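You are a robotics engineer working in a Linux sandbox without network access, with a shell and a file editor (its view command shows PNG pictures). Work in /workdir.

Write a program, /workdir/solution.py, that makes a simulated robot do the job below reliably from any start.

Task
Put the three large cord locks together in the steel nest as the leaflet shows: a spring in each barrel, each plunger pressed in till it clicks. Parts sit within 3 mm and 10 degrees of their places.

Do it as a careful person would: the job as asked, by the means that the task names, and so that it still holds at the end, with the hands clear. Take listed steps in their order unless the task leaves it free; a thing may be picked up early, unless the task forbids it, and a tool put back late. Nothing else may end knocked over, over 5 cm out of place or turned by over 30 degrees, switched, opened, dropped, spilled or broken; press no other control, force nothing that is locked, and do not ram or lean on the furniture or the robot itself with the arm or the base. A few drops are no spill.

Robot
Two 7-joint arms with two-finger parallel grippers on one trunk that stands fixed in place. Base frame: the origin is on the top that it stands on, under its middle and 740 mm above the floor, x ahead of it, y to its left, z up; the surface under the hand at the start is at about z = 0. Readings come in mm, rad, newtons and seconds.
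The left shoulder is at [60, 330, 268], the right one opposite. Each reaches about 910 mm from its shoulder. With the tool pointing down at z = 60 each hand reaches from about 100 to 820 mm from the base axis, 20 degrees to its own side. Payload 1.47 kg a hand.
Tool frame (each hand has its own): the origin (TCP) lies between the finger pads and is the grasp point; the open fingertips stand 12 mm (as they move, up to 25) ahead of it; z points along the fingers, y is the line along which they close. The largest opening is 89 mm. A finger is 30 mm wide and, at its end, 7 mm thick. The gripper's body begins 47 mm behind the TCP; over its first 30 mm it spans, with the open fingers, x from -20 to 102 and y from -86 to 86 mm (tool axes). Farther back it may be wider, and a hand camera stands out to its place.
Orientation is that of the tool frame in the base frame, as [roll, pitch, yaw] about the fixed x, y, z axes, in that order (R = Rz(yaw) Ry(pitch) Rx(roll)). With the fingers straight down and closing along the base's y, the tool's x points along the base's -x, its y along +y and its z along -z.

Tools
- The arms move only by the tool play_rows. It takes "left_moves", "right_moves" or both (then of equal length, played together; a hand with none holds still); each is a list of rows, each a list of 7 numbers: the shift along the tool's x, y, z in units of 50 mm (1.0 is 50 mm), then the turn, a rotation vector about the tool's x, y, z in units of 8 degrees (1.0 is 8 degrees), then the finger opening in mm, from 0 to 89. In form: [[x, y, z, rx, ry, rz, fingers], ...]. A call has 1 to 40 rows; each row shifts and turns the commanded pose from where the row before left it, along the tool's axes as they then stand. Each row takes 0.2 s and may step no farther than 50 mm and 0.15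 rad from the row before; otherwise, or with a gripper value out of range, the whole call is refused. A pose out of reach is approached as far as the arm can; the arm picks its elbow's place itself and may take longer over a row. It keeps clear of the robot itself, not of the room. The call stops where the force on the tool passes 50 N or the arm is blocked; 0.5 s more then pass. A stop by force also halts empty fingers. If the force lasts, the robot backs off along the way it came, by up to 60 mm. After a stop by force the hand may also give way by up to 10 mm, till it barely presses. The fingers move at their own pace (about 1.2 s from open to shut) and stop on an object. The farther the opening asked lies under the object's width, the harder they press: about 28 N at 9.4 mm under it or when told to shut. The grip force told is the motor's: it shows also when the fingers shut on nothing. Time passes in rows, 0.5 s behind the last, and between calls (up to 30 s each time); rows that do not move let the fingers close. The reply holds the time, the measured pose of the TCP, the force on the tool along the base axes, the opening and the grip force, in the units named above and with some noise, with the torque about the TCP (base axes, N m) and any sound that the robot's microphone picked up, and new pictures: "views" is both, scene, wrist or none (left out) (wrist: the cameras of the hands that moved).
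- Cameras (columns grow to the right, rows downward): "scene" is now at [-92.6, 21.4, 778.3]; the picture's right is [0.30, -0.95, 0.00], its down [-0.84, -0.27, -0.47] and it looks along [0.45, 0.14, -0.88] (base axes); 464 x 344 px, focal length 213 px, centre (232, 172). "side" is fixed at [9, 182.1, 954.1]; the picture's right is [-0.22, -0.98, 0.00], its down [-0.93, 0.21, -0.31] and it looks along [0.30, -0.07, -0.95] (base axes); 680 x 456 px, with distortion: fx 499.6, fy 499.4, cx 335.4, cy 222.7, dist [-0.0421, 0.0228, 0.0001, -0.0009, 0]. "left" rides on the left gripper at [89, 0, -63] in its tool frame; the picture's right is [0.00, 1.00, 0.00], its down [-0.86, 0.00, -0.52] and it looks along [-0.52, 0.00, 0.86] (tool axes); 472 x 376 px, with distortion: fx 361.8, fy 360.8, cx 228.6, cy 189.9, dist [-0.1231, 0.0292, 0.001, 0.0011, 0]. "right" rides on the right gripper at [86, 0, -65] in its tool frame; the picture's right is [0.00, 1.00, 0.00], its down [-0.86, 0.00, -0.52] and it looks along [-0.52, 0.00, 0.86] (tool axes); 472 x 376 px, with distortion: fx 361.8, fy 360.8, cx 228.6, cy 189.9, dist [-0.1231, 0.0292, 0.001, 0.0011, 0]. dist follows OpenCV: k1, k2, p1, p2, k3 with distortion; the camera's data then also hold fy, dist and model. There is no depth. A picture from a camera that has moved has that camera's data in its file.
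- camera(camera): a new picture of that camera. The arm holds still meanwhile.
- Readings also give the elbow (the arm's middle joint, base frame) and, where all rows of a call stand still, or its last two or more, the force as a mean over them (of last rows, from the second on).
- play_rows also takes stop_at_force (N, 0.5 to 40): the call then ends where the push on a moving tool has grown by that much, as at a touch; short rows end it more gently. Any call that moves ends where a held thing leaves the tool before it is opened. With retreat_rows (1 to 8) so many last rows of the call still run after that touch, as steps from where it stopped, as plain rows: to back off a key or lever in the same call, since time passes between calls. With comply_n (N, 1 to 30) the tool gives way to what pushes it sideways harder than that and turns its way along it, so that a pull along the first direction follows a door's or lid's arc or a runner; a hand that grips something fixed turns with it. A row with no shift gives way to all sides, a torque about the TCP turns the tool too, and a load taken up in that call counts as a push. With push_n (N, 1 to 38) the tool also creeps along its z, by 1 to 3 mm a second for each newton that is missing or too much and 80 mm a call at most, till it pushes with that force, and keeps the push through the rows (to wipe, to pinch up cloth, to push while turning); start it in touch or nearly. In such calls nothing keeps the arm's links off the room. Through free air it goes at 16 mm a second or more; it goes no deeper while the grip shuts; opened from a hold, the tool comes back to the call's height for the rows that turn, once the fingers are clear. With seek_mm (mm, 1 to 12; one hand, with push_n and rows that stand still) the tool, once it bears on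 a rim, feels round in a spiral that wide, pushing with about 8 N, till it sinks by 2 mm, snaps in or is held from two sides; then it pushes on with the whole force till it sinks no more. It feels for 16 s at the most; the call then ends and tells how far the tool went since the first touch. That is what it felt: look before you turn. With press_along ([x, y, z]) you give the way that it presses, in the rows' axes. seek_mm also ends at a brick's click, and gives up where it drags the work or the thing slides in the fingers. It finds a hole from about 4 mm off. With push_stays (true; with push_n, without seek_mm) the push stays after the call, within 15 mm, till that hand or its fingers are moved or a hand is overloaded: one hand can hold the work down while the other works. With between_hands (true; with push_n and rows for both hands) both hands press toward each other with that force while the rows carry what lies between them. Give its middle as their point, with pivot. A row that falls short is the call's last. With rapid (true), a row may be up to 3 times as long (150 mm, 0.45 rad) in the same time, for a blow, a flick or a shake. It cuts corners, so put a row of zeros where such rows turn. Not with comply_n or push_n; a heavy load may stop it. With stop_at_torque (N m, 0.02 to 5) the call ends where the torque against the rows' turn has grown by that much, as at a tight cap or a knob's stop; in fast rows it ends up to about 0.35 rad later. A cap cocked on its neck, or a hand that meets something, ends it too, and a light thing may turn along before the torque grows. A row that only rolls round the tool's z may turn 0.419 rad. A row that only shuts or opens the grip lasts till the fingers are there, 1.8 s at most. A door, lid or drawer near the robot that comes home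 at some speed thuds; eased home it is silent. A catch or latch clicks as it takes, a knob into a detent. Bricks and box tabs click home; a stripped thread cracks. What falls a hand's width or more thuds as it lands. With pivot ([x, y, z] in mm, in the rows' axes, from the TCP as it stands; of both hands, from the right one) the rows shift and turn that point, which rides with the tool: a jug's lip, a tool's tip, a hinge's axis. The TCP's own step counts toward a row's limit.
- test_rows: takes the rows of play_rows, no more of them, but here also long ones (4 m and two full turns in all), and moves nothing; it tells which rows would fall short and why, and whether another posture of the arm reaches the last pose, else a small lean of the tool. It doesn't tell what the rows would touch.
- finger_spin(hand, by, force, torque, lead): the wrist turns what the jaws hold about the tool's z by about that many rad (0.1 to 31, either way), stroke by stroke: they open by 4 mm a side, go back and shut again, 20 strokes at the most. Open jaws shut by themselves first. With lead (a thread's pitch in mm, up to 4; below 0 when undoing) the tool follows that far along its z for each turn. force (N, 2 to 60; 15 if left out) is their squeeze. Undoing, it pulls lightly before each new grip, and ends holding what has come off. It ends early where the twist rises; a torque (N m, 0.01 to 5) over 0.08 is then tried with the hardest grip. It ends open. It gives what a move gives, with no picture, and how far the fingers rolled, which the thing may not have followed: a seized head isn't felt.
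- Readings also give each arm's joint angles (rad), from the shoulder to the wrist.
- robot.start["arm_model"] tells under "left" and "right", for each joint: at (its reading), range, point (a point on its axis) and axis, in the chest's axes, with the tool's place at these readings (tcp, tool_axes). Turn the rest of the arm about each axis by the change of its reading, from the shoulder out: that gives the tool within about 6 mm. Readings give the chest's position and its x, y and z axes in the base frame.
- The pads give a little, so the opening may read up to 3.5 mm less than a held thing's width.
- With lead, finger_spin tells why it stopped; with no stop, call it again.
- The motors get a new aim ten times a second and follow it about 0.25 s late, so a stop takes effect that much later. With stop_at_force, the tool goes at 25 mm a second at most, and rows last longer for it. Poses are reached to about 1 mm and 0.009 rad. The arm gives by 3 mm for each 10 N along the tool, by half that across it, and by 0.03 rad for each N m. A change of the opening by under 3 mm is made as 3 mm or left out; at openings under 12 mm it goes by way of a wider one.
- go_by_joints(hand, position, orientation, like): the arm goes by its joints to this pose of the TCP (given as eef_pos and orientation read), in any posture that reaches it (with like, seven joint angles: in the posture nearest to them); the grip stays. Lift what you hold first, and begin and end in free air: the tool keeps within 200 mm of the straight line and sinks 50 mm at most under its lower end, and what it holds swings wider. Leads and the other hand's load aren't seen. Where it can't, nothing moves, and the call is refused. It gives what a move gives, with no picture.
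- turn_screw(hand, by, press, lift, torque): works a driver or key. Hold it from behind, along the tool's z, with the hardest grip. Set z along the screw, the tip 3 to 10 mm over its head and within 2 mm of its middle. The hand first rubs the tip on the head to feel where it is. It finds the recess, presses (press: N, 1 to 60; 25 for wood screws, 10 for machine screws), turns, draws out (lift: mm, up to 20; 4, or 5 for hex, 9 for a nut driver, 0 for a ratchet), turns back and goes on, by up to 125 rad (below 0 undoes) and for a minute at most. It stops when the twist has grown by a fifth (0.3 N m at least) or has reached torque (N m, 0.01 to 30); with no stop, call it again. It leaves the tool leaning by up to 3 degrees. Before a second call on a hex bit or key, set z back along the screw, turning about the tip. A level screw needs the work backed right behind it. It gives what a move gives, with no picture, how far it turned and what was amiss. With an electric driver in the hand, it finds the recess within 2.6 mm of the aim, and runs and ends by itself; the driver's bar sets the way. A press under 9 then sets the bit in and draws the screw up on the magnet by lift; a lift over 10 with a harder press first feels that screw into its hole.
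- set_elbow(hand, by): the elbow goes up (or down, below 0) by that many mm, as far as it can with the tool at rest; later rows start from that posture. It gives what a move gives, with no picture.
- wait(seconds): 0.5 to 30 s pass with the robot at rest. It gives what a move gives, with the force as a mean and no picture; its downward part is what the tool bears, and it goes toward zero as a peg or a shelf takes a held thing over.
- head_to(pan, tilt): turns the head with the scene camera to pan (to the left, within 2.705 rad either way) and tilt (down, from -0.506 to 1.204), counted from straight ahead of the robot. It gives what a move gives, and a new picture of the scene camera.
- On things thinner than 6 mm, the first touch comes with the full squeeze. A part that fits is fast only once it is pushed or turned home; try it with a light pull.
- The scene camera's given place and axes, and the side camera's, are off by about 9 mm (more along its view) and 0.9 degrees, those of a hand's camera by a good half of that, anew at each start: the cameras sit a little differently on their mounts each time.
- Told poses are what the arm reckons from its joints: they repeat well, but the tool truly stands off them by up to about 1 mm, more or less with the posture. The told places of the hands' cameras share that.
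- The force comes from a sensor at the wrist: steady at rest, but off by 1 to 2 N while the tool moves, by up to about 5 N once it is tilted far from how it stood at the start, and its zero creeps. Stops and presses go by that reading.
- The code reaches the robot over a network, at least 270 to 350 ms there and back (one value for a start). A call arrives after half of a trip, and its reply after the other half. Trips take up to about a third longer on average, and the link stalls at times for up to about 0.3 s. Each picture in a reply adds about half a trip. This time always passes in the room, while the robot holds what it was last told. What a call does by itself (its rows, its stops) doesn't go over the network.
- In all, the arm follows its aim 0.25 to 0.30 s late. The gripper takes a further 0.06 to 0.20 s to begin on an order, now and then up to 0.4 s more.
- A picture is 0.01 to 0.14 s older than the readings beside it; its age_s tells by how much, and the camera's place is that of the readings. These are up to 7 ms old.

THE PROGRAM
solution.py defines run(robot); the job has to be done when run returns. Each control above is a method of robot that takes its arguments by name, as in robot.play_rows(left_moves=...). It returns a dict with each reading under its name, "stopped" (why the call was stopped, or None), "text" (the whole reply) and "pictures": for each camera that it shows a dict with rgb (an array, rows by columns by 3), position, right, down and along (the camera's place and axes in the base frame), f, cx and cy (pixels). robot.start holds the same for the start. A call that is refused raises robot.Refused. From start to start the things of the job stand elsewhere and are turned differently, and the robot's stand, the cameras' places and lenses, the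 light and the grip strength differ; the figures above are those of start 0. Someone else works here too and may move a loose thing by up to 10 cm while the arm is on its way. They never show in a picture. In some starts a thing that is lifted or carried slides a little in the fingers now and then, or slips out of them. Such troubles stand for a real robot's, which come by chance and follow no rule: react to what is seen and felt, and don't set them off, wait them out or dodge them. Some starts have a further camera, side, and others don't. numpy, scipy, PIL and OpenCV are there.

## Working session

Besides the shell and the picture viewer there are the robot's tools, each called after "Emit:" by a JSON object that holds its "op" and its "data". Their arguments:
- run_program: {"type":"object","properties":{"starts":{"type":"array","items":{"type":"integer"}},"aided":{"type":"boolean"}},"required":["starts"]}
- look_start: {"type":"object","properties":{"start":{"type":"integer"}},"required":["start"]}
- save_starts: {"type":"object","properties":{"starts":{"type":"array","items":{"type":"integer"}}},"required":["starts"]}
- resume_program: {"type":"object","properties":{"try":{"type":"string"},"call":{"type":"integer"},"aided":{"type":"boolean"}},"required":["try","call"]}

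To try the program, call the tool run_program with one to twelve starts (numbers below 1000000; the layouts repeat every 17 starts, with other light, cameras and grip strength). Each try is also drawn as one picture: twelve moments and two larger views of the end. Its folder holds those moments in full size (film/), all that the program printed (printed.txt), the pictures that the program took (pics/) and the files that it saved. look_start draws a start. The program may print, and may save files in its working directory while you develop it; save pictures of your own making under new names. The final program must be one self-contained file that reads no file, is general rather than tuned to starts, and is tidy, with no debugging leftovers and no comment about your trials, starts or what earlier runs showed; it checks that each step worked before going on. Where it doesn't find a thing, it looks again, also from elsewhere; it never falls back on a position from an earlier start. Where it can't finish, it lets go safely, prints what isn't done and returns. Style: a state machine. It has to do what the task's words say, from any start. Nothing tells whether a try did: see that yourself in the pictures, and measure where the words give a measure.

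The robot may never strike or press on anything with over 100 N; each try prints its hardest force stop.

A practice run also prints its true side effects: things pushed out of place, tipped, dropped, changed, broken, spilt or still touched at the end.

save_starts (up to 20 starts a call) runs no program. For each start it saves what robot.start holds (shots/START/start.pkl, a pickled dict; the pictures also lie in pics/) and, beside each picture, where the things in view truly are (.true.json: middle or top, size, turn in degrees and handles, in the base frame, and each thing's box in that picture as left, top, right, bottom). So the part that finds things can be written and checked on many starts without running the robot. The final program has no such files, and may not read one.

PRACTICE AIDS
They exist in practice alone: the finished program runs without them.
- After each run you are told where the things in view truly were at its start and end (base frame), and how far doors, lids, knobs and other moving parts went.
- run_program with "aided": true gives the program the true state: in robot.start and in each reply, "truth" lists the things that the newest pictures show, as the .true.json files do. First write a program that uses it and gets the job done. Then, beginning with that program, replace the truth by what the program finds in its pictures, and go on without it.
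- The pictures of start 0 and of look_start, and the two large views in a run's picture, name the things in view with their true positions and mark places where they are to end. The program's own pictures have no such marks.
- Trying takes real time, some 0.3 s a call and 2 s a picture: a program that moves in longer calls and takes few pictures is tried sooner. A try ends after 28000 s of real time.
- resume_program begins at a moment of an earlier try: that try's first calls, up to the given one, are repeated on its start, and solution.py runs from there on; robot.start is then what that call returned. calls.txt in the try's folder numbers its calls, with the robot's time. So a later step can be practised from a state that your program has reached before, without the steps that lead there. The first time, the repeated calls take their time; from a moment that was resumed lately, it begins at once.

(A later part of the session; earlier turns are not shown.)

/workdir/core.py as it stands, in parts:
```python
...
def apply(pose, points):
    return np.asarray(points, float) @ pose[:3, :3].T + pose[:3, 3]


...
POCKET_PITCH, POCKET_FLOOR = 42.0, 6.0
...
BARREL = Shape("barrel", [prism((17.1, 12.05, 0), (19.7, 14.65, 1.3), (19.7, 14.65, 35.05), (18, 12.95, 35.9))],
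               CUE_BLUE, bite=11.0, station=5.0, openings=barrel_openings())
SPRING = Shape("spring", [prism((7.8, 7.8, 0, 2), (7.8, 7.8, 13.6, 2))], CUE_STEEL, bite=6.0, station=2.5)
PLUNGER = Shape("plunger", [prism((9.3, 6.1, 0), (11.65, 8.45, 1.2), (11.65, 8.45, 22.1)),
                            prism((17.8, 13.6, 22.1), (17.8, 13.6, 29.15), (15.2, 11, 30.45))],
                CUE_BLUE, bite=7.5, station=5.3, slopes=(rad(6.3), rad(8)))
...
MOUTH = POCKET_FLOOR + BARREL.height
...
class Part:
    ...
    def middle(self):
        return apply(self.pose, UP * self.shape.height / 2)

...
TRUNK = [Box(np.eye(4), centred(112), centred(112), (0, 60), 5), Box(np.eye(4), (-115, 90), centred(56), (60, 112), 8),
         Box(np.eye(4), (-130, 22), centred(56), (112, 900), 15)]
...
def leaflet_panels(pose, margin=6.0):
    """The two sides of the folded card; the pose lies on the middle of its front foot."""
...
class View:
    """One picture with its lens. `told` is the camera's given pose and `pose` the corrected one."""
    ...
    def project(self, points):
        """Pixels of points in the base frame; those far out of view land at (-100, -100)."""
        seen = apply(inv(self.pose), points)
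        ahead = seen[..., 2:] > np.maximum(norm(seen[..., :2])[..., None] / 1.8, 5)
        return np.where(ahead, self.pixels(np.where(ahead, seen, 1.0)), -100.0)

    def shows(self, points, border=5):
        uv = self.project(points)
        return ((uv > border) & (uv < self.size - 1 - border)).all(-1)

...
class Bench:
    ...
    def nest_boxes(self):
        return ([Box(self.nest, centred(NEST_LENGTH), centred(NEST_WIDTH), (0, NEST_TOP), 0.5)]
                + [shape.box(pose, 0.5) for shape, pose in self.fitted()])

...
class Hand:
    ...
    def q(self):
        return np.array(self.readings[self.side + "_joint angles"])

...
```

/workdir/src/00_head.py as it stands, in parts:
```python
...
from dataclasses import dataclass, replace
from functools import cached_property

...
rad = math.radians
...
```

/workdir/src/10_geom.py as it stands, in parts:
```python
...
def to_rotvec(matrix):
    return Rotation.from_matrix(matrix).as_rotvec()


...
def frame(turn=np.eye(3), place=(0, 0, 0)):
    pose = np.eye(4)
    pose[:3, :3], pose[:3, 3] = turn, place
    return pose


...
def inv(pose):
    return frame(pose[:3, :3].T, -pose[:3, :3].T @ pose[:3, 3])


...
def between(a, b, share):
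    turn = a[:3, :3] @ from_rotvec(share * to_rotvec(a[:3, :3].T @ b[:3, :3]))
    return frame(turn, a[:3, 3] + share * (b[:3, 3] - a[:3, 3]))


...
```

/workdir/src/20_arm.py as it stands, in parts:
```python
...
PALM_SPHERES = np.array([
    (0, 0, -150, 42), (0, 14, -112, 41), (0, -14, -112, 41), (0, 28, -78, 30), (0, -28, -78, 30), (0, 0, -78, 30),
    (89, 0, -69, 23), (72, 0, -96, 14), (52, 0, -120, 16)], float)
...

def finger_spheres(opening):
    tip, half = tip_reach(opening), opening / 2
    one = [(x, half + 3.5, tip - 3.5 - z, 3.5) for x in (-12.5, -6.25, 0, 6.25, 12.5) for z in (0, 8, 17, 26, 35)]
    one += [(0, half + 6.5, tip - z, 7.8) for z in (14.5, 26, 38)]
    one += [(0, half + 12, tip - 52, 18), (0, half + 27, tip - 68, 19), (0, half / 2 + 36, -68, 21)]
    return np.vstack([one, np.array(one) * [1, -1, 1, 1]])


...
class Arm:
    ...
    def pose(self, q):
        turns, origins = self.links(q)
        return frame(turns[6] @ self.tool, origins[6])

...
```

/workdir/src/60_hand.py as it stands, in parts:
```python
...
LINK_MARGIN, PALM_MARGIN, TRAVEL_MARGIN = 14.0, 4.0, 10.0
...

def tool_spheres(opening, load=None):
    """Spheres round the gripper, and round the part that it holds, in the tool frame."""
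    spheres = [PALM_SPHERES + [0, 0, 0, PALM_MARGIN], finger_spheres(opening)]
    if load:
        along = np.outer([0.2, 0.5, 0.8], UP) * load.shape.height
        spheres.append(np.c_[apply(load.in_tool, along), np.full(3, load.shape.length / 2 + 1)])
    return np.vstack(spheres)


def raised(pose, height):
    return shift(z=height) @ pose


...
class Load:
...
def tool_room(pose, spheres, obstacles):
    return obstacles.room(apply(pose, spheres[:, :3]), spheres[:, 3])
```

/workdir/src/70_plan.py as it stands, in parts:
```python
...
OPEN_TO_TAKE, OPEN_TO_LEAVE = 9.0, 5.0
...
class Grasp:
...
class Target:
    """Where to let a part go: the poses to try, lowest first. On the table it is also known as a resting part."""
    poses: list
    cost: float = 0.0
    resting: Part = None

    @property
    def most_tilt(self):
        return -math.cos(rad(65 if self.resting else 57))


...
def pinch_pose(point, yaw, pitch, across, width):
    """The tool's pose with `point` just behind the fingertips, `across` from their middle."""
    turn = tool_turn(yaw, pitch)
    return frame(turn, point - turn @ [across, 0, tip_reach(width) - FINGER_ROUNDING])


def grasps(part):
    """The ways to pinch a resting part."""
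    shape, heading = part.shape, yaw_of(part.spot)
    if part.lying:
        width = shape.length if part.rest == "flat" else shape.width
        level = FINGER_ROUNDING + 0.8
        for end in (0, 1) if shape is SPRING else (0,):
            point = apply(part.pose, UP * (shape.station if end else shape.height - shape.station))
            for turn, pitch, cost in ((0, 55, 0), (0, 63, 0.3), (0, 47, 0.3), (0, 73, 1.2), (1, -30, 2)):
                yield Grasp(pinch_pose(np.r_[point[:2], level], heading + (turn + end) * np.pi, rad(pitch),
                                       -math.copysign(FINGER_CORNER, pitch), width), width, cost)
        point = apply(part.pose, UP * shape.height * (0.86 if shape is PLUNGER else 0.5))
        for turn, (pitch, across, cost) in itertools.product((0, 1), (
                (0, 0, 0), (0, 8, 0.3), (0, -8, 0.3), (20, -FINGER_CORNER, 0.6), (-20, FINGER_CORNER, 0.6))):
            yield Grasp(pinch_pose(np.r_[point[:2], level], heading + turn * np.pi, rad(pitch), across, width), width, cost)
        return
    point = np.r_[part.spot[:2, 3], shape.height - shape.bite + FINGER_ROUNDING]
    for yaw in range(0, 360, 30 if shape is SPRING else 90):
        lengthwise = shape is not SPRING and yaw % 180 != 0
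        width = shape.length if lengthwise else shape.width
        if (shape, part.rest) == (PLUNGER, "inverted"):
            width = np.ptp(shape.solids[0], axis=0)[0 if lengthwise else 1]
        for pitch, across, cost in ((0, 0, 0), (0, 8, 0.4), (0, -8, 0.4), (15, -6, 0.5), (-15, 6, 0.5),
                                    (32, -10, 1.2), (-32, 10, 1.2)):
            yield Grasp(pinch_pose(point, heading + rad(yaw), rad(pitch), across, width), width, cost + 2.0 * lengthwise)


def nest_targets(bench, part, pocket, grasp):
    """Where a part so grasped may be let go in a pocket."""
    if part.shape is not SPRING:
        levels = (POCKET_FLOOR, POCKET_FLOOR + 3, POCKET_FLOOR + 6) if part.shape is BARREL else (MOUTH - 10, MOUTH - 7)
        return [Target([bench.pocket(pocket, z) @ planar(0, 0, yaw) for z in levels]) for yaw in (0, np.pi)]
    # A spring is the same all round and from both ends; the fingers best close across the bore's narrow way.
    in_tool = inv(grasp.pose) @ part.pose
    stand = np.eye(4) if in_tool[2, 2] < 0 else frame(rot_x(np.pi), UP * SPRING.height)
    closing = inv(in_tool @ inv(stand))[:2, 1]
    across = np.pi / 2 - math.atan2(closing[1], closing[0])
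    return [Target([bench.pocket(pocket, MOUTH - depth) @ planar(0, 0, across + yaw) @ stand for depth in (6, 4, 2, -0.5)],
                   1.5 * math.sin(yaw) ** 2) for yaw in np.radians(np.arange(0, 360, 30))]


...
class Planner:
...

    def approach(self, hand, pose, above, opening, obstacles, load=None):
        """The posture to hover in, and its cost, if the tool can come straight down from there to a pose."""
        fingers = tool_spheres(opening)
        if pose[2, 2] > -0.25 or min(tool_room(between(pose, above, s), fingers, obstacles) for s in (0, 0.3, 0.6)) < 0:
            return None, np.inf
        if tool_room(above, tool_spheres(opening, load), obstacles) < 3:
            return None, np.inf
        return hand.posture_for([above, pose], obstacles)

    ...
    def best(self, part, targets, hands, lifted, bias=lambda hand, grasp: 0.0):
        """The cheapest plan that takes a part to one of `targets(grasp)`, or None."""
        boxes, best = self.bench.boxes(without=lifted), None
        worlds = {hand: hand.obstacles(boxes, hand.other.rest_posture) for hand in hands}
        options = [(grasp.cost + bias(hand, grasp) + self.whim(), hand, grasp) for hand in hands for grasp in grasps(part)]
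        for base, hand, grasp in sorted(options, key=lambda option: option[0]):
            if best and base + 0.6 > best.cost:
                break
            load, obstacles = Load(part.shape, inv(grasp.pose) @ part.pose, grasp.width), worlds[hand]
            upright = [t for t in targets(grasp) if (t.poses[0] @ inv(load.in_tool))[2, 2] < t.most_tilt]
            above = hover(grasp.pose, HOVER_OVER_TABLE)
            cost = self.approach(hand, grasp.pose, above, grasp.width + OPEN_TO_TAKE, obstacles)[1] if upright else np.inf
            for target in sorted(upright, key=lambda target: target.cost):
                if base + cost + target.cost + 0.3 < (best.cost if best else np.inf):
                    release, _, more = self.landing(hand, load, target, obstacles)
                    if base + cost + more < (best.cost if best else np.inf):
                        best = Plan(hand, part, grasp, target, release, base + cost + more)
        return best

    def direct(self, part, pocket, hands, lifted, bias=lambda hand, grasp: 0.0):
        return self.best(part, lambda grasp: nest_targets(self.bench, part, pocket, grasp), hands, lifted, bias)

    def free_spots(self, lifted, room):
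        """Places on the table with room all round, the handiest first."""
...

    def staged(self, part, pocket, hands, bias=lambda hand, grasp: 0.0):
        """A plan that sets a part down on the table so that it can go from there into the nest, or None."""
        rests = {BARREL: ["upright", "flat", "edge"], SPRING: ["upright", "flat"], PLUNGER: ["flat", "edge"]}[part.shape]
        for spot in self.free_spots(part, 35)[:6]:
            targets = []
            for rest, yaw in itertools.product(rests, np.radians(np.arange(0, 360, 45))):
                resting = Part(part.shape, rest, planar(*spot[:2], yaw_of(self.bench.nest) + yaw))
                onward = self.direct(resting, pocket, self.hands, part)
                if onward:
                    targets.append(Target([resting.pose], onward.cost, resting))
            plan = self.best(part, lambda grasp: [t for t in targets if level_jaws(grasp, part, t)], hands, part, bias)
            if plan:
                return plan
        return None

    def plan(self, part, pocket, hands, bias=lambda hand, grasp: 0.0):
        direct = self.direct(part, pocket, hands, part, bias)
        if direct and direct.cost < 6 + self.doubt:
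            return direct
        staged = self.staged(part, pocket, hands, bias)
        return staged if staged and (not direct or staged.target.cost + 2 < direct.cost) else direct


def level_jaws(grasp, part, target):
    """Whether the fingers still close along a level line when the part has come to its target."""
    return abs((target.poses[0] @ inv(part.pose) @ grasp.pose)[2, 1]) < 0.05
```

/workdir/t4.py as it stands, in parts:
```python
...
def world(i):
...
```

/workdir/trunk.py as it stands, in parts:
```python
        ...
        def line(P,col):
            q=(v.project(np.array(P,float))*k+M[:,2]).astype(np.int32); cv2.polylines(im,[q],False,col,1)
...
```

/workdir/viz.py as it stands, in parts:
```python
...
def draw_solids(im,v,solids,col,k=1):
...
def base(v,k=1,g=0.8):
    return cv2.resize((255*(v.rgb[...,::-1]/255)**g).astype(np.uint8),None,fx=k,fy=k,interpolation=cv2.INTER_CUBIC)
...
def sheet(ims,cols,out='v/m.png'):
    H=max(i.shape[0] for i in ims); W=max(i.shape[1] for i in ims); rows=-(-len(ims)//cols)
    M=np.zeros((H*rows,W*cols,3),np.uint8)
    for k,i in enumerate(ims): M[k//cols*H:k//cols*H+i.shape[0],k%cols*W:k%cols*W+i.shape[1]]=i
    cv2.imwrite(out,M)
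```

View /workdir/v/m2.png

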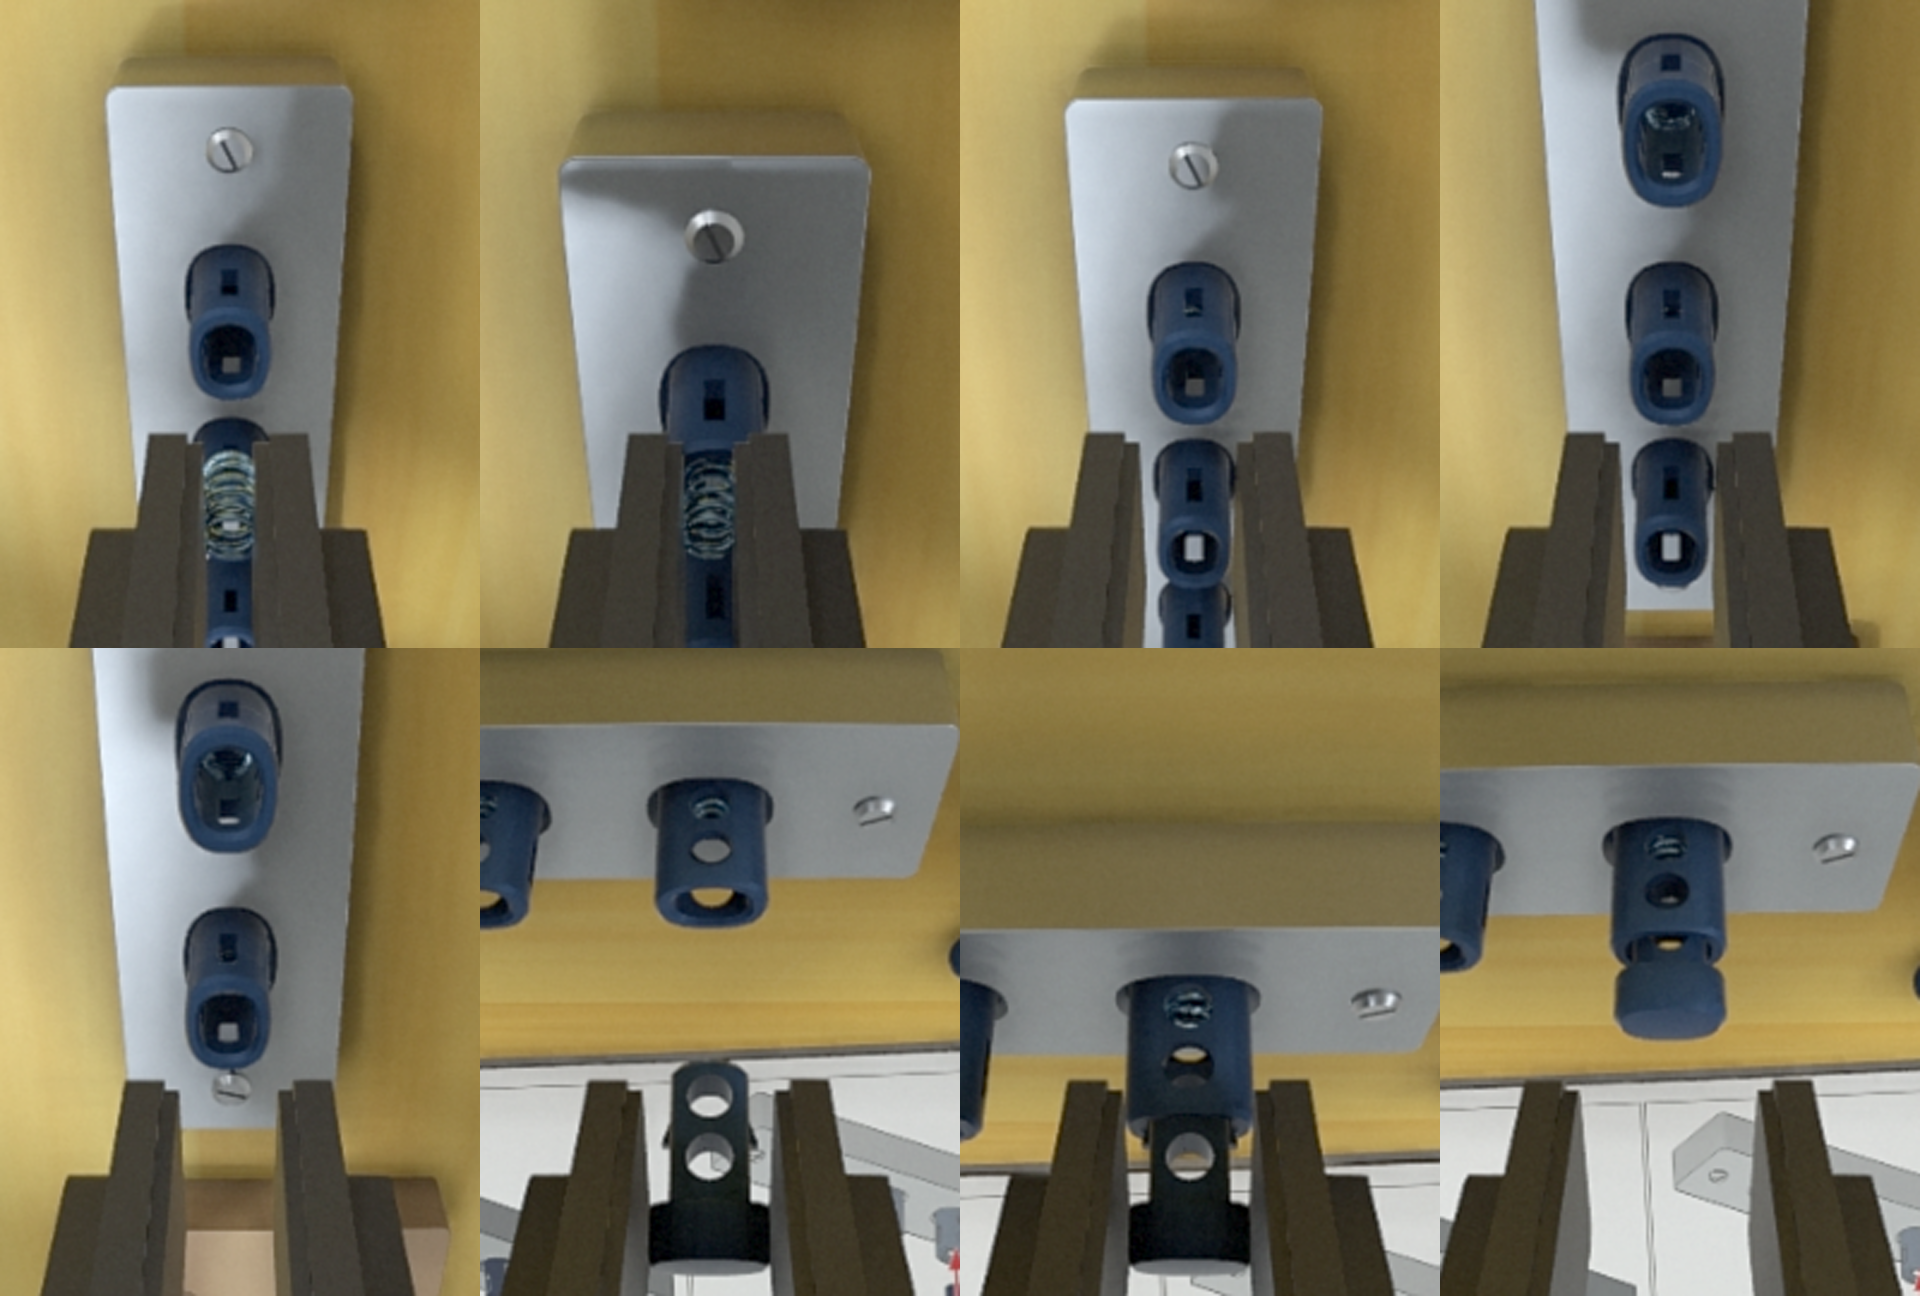

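```bash
cd /workdir; cat t4.py; cat stats.py | head -30
```

```text
from stats import *
import core,time,types,sys
class R:
    Refused=RuntimeError
def world(i):
    s=pickle.load(open(f'shots/{i}/start.pkl','rb')); r=R(); r.start=s; rd=dict(s)
    H=[Hand(r,h,rd) for h in SIDES]; H[0].other,H[1].other=H[1],H[0]
    b=Bench(nest_true(i),(-620,620,400)); seen=[]
    for t in truth(i)+truth(i+17):
        c=np.array(t['centre']); n=t['name'].split()[-1]; y=rad(t['yaw'])
        if any(n==m and norm(c-d)<5 for m,d in seen): continue
        seen.append((n,c))
        if n=='leaflet': b.leaflet=planar(c[0],c[1],y)@shift(y=-96.5)
        elif n=='rack': b.racks.append(Box(planar(c[0],c[1],y),centred(t['size'][0]+4),centred(t['size'][1]+4),(0,18),1.5))
        elif n=='barrel': b.loose.append(Part(BARREL,'upright' if t['tilt']<20 else 'edge',planar(c[0],c[1],y)))
        elif n=='spring':
            if c[2]<10: b.loose.append(Part(SPRING,'upright',planar(c[0],c[1],0)))
        else: b.loose.append(Part(PLUNGER,'flat',planar(c[0],c[1],y-np.pi/2)))
    return s,H,b
def rest_posture(hand,b):
    obstacles=Obstacles(b.boxes()+[hand.other.foot]); best=None
    for radius,az,z in itertools.product((260,330),np.radians(np.arange(-100,101,20)),(330,)):
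        p=hand.arm.shoulder*[1,1,0]+[radius*math.cos(az),radius*math.sin(az),z]
        for dy in (-1.5,1.5):
            pose=frame(tool_turn(az+dy),p)
            if tool_room(pose,tool_spheres(89),obstacles)<15: continue
            q,c=hand.posture_for([pose],obstacles)
            if q is None: continue
            c+=0.02*max(480-norm(p[:2]-b.nest[:2,3]),0)+0.02*max(330-p[1]*np.sign(hand.arm.shoulder[1]),0)+0.3*abs(az)
            if best is None or c<best[0]: best=c,q,p
    return best
if __name__=='__main__':
  for i in map(int,sys.argv[1:]):
    s,H,b=world(i); P=Planner(b,H)
    for h in H:
        c,h.rest_posture,p=rest_posture(h,b); print(i,h.side,'rest',p.round(),round(c,2),end=' | ')
    print(len(b.loose))
    for shape in LEAFLET_ORDER:
        for k,p in enumerate([p for p in b.loose if p.shape is shape]):
            t=time.time(); pl=P.plan(p,k%3,H)
            if pl:
                z=pl.grasp.pose[:3,2]
                print('  ',p,pl.hand.side,'cost %.1f grasp %.1f tilt %.0f'%(pl.cost,pl.grasp.cost,np.degrees(np.arccos(-z[2]))),'STAGED '+str(pl.target.resting)+' %.1f'%pl.target.cost if pl.target.resting else 'z %.1f'%pl.release[2,3],'%.1fs'%(time.time()-t))
            else: print('  ',p,'NONE %.1fs'%(time.time()-t))
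            b.loose.remove(p)
            b.stacks[k%3][shape]=shift((k%3-1)*42,0,{BARREL:6,SPRING:10,PLUNGER:30}[shape])
        for k in range(3): b.stacks[k][shape]=shift((k%3-1)*42,0,{BARREL:6,SPRING:10,PLUNGER:30}[shape])
import pickle,json,glob,numpy as np,cv2
from core import *
from ortho import NEST
def truth(i):
    th={}
    for f in glob.glob(f'shots/{i}/pics/*.true.json'):
        for t in json.load(open(f))['things']:
            th[(t['name'],tuple(t['centre']))]=t
    return list(th.values())
def nest_true(i):
    x,y,a=NEST[i%17]; return planar(x,y,rad(a))@shift(0,-10,0)
if __name__=='__main__':
  np.set_printoptions(precision=2,suppress=True,linewidth=200)
  for i in range(0,37):
    s=pickle.load(open(f'shots/{i}/start.pkl','rb')); N=nest_true(i)
    for c in ('scene','left','right'):
        v=View(s['pictures'][c]); L=np.log(cv2.GaussianBlur(v.rgb,(0,0),0.7)+8)
        def at(P):
            P=P[v.shows(P)]
            if len(P)<3: return None
            l=np.median(v.sample(L,P),0); return '%3d %5.2f %5.2f'%(np.exp(l[1])-8,l[2]-l[1],l[0]-l[1])
        g=corners(np.linspace(-300,300,20),np.linspace(-150,-50,6),[0])
        o={'tab':at(apply(N,g)),'nest':at(apply(N,corners([-65,-21,21,65],[-8,0,8],[20])))}
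        for t in truth(i):
            if t['name']=='plunger rack': o['rack']=at(apply(planar(*t['centre'][:2],rad(t['yaw'])),corners(np.linspace(-50,50,8),[-10,0,10],[18])))
        if o['nest']: print(i,c,' | '.join(f'{k} {x}' for k,x in o.items()))
```

```bash
cd /workdir; python3 - <<'EOF'
import re
def sub(path, old, new, count=1):
    s=open(path).read()
    assert old in s, (path, old)
    open(path,'w').write(s.replace(old,new,count))
sub('src/10_geom.py','    return Rotation.from_matrix(matrix).as_rotvec()','    return cv2.Rodrigues(np.ascontiguousarray(matrix))[0].ravel()')
sub('src/70_plan.py','''    for yaw in range(0, 360, 30 if shape is SPRING else 90):''','''    for yaw in range(0, 360, 15 if shape is SPRING else 90):''')
sub('src/70_plan.py','''        for pitch, across, cost in ((0, 0, 0), (0, 8, 0.4), (0, -8, 0.4), (15, -6, 0.5), (-15, 6, 0.5),
                                    (32, -10, 1.2), (-32, 10, 1.2)):
            yield Grasp(pinch_pose(point, heading + rad(yaw), rad(pitch), across, width), width, cost + 2.0 * lengthwise)
''','''        for sign, (pitch, across, cost) in itertools.product((1, -1), (
                (0, 0, 0), (0, 8, 0.4), (15, 6, 0.5), (0, 11.5, 1.0), (32, 10, 1.2), (20, 12, 1.3), (45, 12, 2.0))):
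            if sign == 1 or across:
                yield Grasp(pinch_pose(point, heading + rad(yaw), sign * rad(pitch), -sign * across, width), width,
                            cost + 2.0 * lengthwise)
''')
sub('src/70_plan.py','''    def approach(self, hand, pose, above, opening, obstacles, load=None):
        """The posture to hover in, and its cost, if the tool can come straight down from there to a pose."""
        fingers = tool_spheres(opening)
        if pose[2, 2] > -0.25 or min(tool_room(between(pose, above, s), fingers, obstacles) for s in (0, 0.3, 0.6)) < 0:
            return None, np.inf
        if tool_room(above, tool_spheres(opening, load), obstacles) < 3:
''','''    def approach(self, hand, pose, above, opening, obstacles, load=None):
        """The posture to hover in, and its cost, if the tool can come straight down from there to a pose."""
        fingers = tool_spheres(opening)
        if pose[2, 2] > -0.25 or any(tool_room(raised(pose, lift), fingers, obstacles) < 0 for lift in (0, 7, 15, 28)):
            return None, np.inf
        if tool_room(above, tool_spheres(opening, load), obstacles) < 3:
''')
sub('src/70_plan.py','''            load, obstacles = Load(part.shape, inv(grasp.pose) @ part.pose, grasp.width), worlds[hand]
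            upright''','''            load, obstacles = Load(part.shape, inv(grasp.pose) @ part.pose, grasp.width), worlds[hand]
            if tool_room(grasp.pose, tool_spheres(grasp.width + OPEN_TO_TAKE), obstacles) < 0:
                continue
            upright''')
sub('src/70_plan.py','''        levels = (POCKET_FLOOR, POCKET_FLOOR + 3, POCKET_FLOOR + 6) if part.shape is BARREL else (MOUTH - 10, MOUTH - 7)
''','''        levels = np.arange(3) * 3 + (POCKET_FLOOR if part.shape is BARREL else MOUTH - 14)
''')
s=open('src/70_plan.py').read()
i=s.index('    def plan(self, part, pocket, hands'); j=s.index('def level_jaws')
s=s[:i]+'''    def plan(self, parts, pocket, bias):
        """A plan for one of the parts: straight into the nest if that is handy, or else by way of the table."""
        best = None
        for part in parts:
            plan = self.direct(part, pocket, self.hands, part, bias)
            best = plan if plan and not (best and best.cost < plan.cost) else best
            if best and best.cost < 2.5 + self.doubt:
                break
        if best and best.cost < 6 + self.doubt:
            return best
        for part in parts:
            staged = self.staged(part, pocket, bias)
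            if staged and not (best and best.cost < staged.target.cost + 2):
                return staged
        return best


'''+s[j:]
s=s.replace('def staged(self, part, pocket, hands, bias=lambda hand, grasp: 0.0):','def staged(self, part, pocket, bias):')
s=s.replace('''        for spot in self.free_spots(part, 35)[:6]:
''','''        if not self.best(part, lambda grasp: [Target([part.pose], 0, part)], self.hands, part):
            return None
        for spot in self.free_spots(part, 35)[:6]:
''')
s=s.replace('''            plan = self.best(part, lambda grasp: [t for t in targets if level_jaws(grasp, part, t)], hands, part, bias)
''','''            plan = self.best(part, lambda grasp: targets, self.hands, part, bias)
''')
s=s.replace('''            upright = [t for t in targets(grasp) if (t.poses[0] @ inv(load.in_tool))[2, 2] < t.most_tilt]
''','''            upright = [target for target in targets(grasp) if target.suits(load)]
''')
s=s.replace('''    @property
    def most_tilt(self):
        return -math.cos(rad(65 if self.resting else 57))
''','''    def suits(self, load):
        """Whether the fingers would point down far enough, and close along a level line."""
        _, closing, pointing = (self.poses[0] @ inv(load.in_tool))[2, :3]
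        return abs(closing) < 0.1 and pointing < -math.cos(rad(75 if self.resting else 57))
''')
s=s[:s.index('def level_jaws')]
open('src/70_plan.py','w').write(s)
sub('src/60_hand.py','''def tool_spheres(opening, load=None):
    """Spheres round the gripper, and round the part that it holds, in the tool frame."""
    spheres = [PALM_SPHERES + [0, 0, 0, PALM_MARGIN], finger_spheres(opening)]''','''def tool_spheres(opening, load=None):
    """Spheres round the gripper, and round the part that it holds, in the tool frame."""
    spheres = [PALM_SPHERES + [0, 0, 0, PALM_MARGIN], finger_spheres(round(opening, 1))]''')
sub('src/20_arm.py','def finger_spheres(opening):','@lru_cache(maxsize=None)\ndef finger_spheres(opening):')
sub('src/00_head.py','import cached_property','import cached_property, lru_cache')
sub('t4.py','P.plan(p,k%3,H)','P.plan([p],k%3,lambda h,g:0)')
sub('t4.py','PLUNGER:30}','PLUNGER:24}',2)
EOF
./build.sh src/dev.py; (python3 t4.py 0 1 2 3 4 5 6 7 8 > /tmp/a.txt 2>&1 & python3 t4.py 9 10 11 12 13 14 15 16 > /tmp/b.txt 2>&1; wait); cat /tmp/a.txt /tmp/b.txt | awk '/rest/{print substr($0,1,3), $NF; next} {c=0; for(i=1;i<=NF;i++) if($i=="cost") c=$(i+1); if(c>2.4||/NONE|STAGED/) print}'
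```

```text
0 l 8
1 l 7
   plunger (flat) at (216, -55) left cost 3.2 grasp 0.6 tilt 20 STAGED plunger (flat) at (168, -205) 1.2 0.8s
2 l 9
   plunger (flat) at (374, -286) right cost 4.4 grasp 0.0 tilt 55 z 27.9 0.1s
   plunger (flat) at (607, -268) right cost 1.5 grasp 0.0 tilt 0 STAGED plunger (flat) at (313, -217) 1.0 1.0s
   plunger (flat) at (273, -120) left cost 1.9 grasp 0.0 tilt 0 STAGED plunger (flat) at (313, -217) 1.0 0.9s
3 l 9
   plunger (flat) at (387, -264) right cost 1.3 grasp 0.0 tilt 0 STAGED plunger (flat) at (441, -90) 0.8 0.7s
   plunger (flat) at (326, -156) right cost 2.8 grasp 0.3 tilt 47 z 27.9 0.1s
4 l 7
   plunger (flat) at (201, -160) right cost 3.6 grasp 0.0 tilt 0 STAGED plunger (flat) at (168, -175) 1.3 1.0s
   plunger (flat) at (191, -271) right cost 5.5 grasp 0.0 tilt 0 STAGED plunger (flat) at (168, -205) 1.2 0.9s
5 l 8
   barrel (upright) at (194, 271) left cost 2.5 grasp 0.0 tilt 0 z 6.0 0.2s
   plunger (flat) at (300, 125) NONE 0.0s
   plunger (flat) at (194, 83) left cost 1.5 grasp 0.0 tilt 0 STAGED plunger (flat) at (348, 125) 0.9 0.6s
6 l 9
   plunger (flat) at (355, -23) left cost 1.9 grasp 0.0 tilt 0 STAGED plunger (flat) at (313, -217) 1.2 1.1s
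7 l 8
   plunger (flat) at (449, 187) right cost 1.0 grasp 0.0 tilt 0 STAGED plunger (flat) at (448, 125) 0.6 0.8s
   plunger (flat) at (245, 163) left cost 1.2 grasp 0.0 tilt 0 STAGED plunger (flat) at (448, 125) 0.6 0.7s
8 l 9
   plunger (flat) at (327, -238) right cost 1.8 grasp 0.0 tilt 0 STAGED plunger (flat) at (313, -217) 1.1 1.1s
9 l 8
   plunger (flat) at (442, -129) left cost 1.8 grasp 0.3 tilt 0 STAGED plunger (flat) at (268, 125) 1.0 1.3s
   plunger (flat) at (471, -81) right cost 1.8 grasp 0.0 tilt 0 STAGED plunger (flat) at (268, 125) 0.9 1.4s
10  9
   barrel (upright) at (108, 26) NONE 0.0s
   spring (upright) at (443, -218) NONE 0.1s
   plunger (flat) at (282, -94) NONE 0.0s
11  9
   plunger (flat) at (178, -20) left cost 1.2 grasp 0.0 tilt 0 STAGED plunger (flat) at (448, 125) 0.7 0.7s
12  8
   spring (upright) at (449, -154) NONE 0.1s
   plunger (flat) at (457, 206) right cost 1.2 grasp 0.0 tilt 0 STAGED plunger (flat) at (268, 155) 0.9 1.3s
   plunger (flat) at (323, 67) NONE 0.0s
   plunger (flat) at (438, 130) right cost 1.2 grasp 0.0 tilt 0 STAGED plunger (flat) at (268, 125) 0.9 1.2s
13  7
   plunger (flat) at (435, 45) left cost 1.3 grasp 0.0 tilt 0 STAGED plunger (flat) at (448, 125) 0.9 1.0s
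   plunger (flat) at (266, 172) right cost 1.1 grasp 0.0 tilt 0 STAGED plunger (flat) at (448, 125) 0.8 0.7s
14  8
   plunger (flat) at (346, -67) left cost 1.6 grasp 0.0 tilt 0 STAGED plunger (flat) at (356, -260) 0.8 1.3s
15  9
   barrel (edge) at (249, -1) right cost 2.1 grasp 0.0 tilt 0 STAGED barrel (edge) at (271, -175) 1.1 2.8s
   plunger (flat) at (593, -228) right cost 1.7 grasp 0.0 tilt 0 STAGED plunger (flat) at (441, -90) 0.7 0.8s
   plunger (flat) at (340, -222) right cost 4.1 grasp 0.0 tilt 55 z 27.9 0.1s
16  9
   plunger (flat) at (367, -325) left cost 4.0 grasp 0.6 tilt 20 STAGED plunger (flat) at (218, -225) 2.4 0.9s
```

```bash
cd /workdir; cat > t8.py <<'EOF'
from t4 import *
ims=[]
for i in map(int,sys.argv[1:]):
    s,H,b=world(i); K=1.25; im=np.full((640,900,3),255,np.uint8)
    def px(p): q=apply(inv(b.nest),p); return np.round(np.c_[450+K*q[:,0],280-K*q[:,1]]*8).astype(np.int32)
    def poly(p,c): cv2.polylines(im,[cv2.convexHull(px(p))],True,c,1,cv2.LINE_AA,3)
    for x in b.racks+b.nest_boxes()+TRUNK+leaflet_panels(b.leaflet)[:1]+[h.foot for h in H]: poly(x.corners,(0,0,0))
    for p in b.loose:
        for so in p.solids: poly(so,{BARREL:(255,0,0),SPRING:(0,160,0),PLUNGER:(0,0,255)}[p.shape])
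        u=px(p.middle[None])[0]//8; cv2.putText(im,'%d,%d'%tuple(p.spot[:2,3]),(int(u[0])+14,int(u[1])),0,0.38,(90,90,90),1)
    cv2.putText(im,str(i),(5,20),0,0.7,(0,0,0),1); ims.append(im)
from viz import sheet
sheet(ims,2)
EOF
python3 t8.py 5 10 12 15
```

```text
(no output)
```

View /workdir/v/m.png

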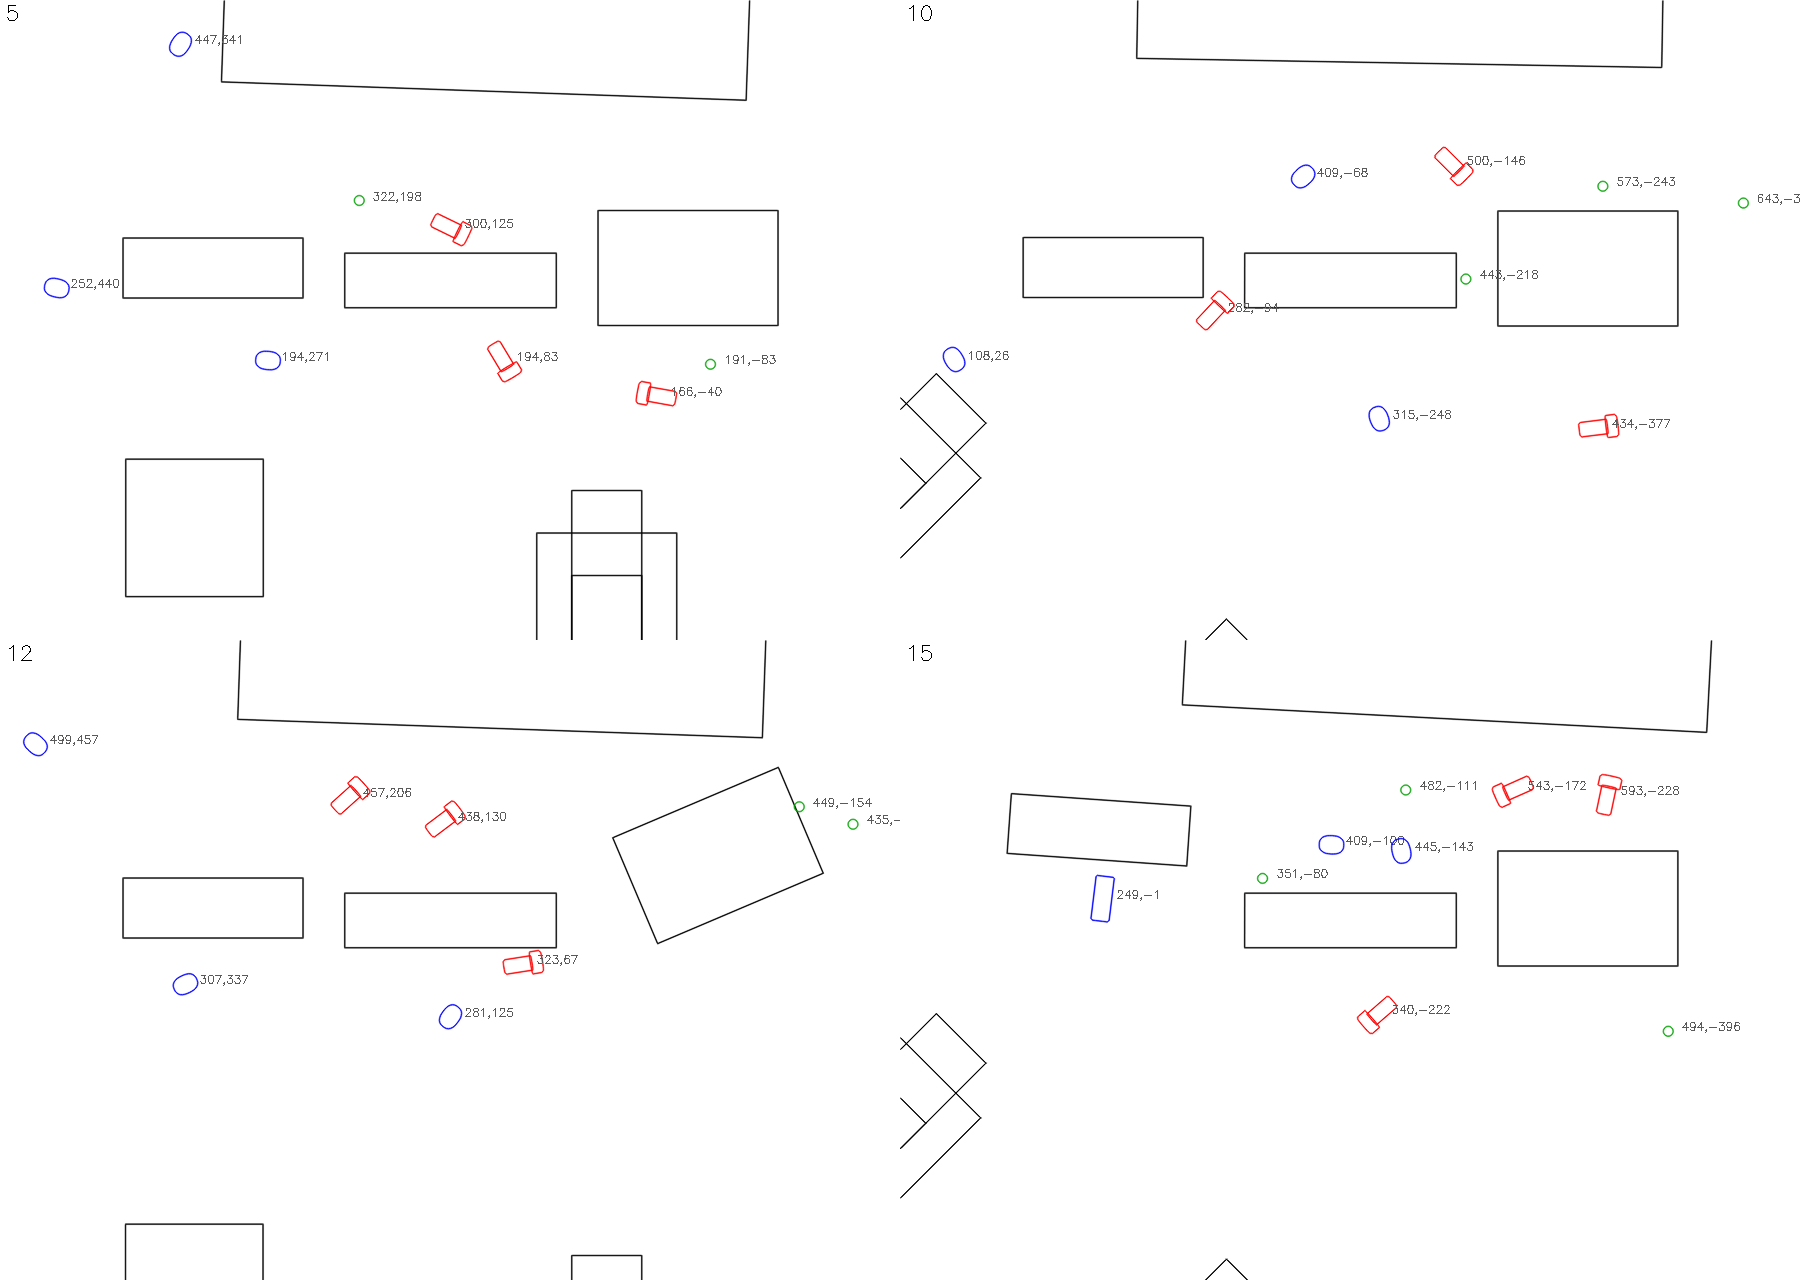

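```bash
cd /workdir; cat > t9.py <<'EOF'
from t4 import *
from viz import *
ims=[]
for i in (10,27):
    s,H,b=world(i)
    for c in s['pictures']:
        v=View(s['pictures'][c])
        if not v.shows(np.array([100,20,30.])): continue
        K=5; im=base(v,K); draw_solids(im,v,[x.corners for x in TRUNK],(0,0,255),K)
        for p in b.loose: draw_solids(im,v,p.solids,(0,255,0),K)
        u=(v.project(np.array([70,0,50.]))*K).astype(int); y0=max(u[1]-330,0); x0=max(u[0]-330,0)
        ims.append(im[y0:y0+660,x0:x0+660]); print(i,c)
sheet(ims,3)
EOF
python3 t9.py
```

```text
10 scene
10 side
27 scene
27 side
```

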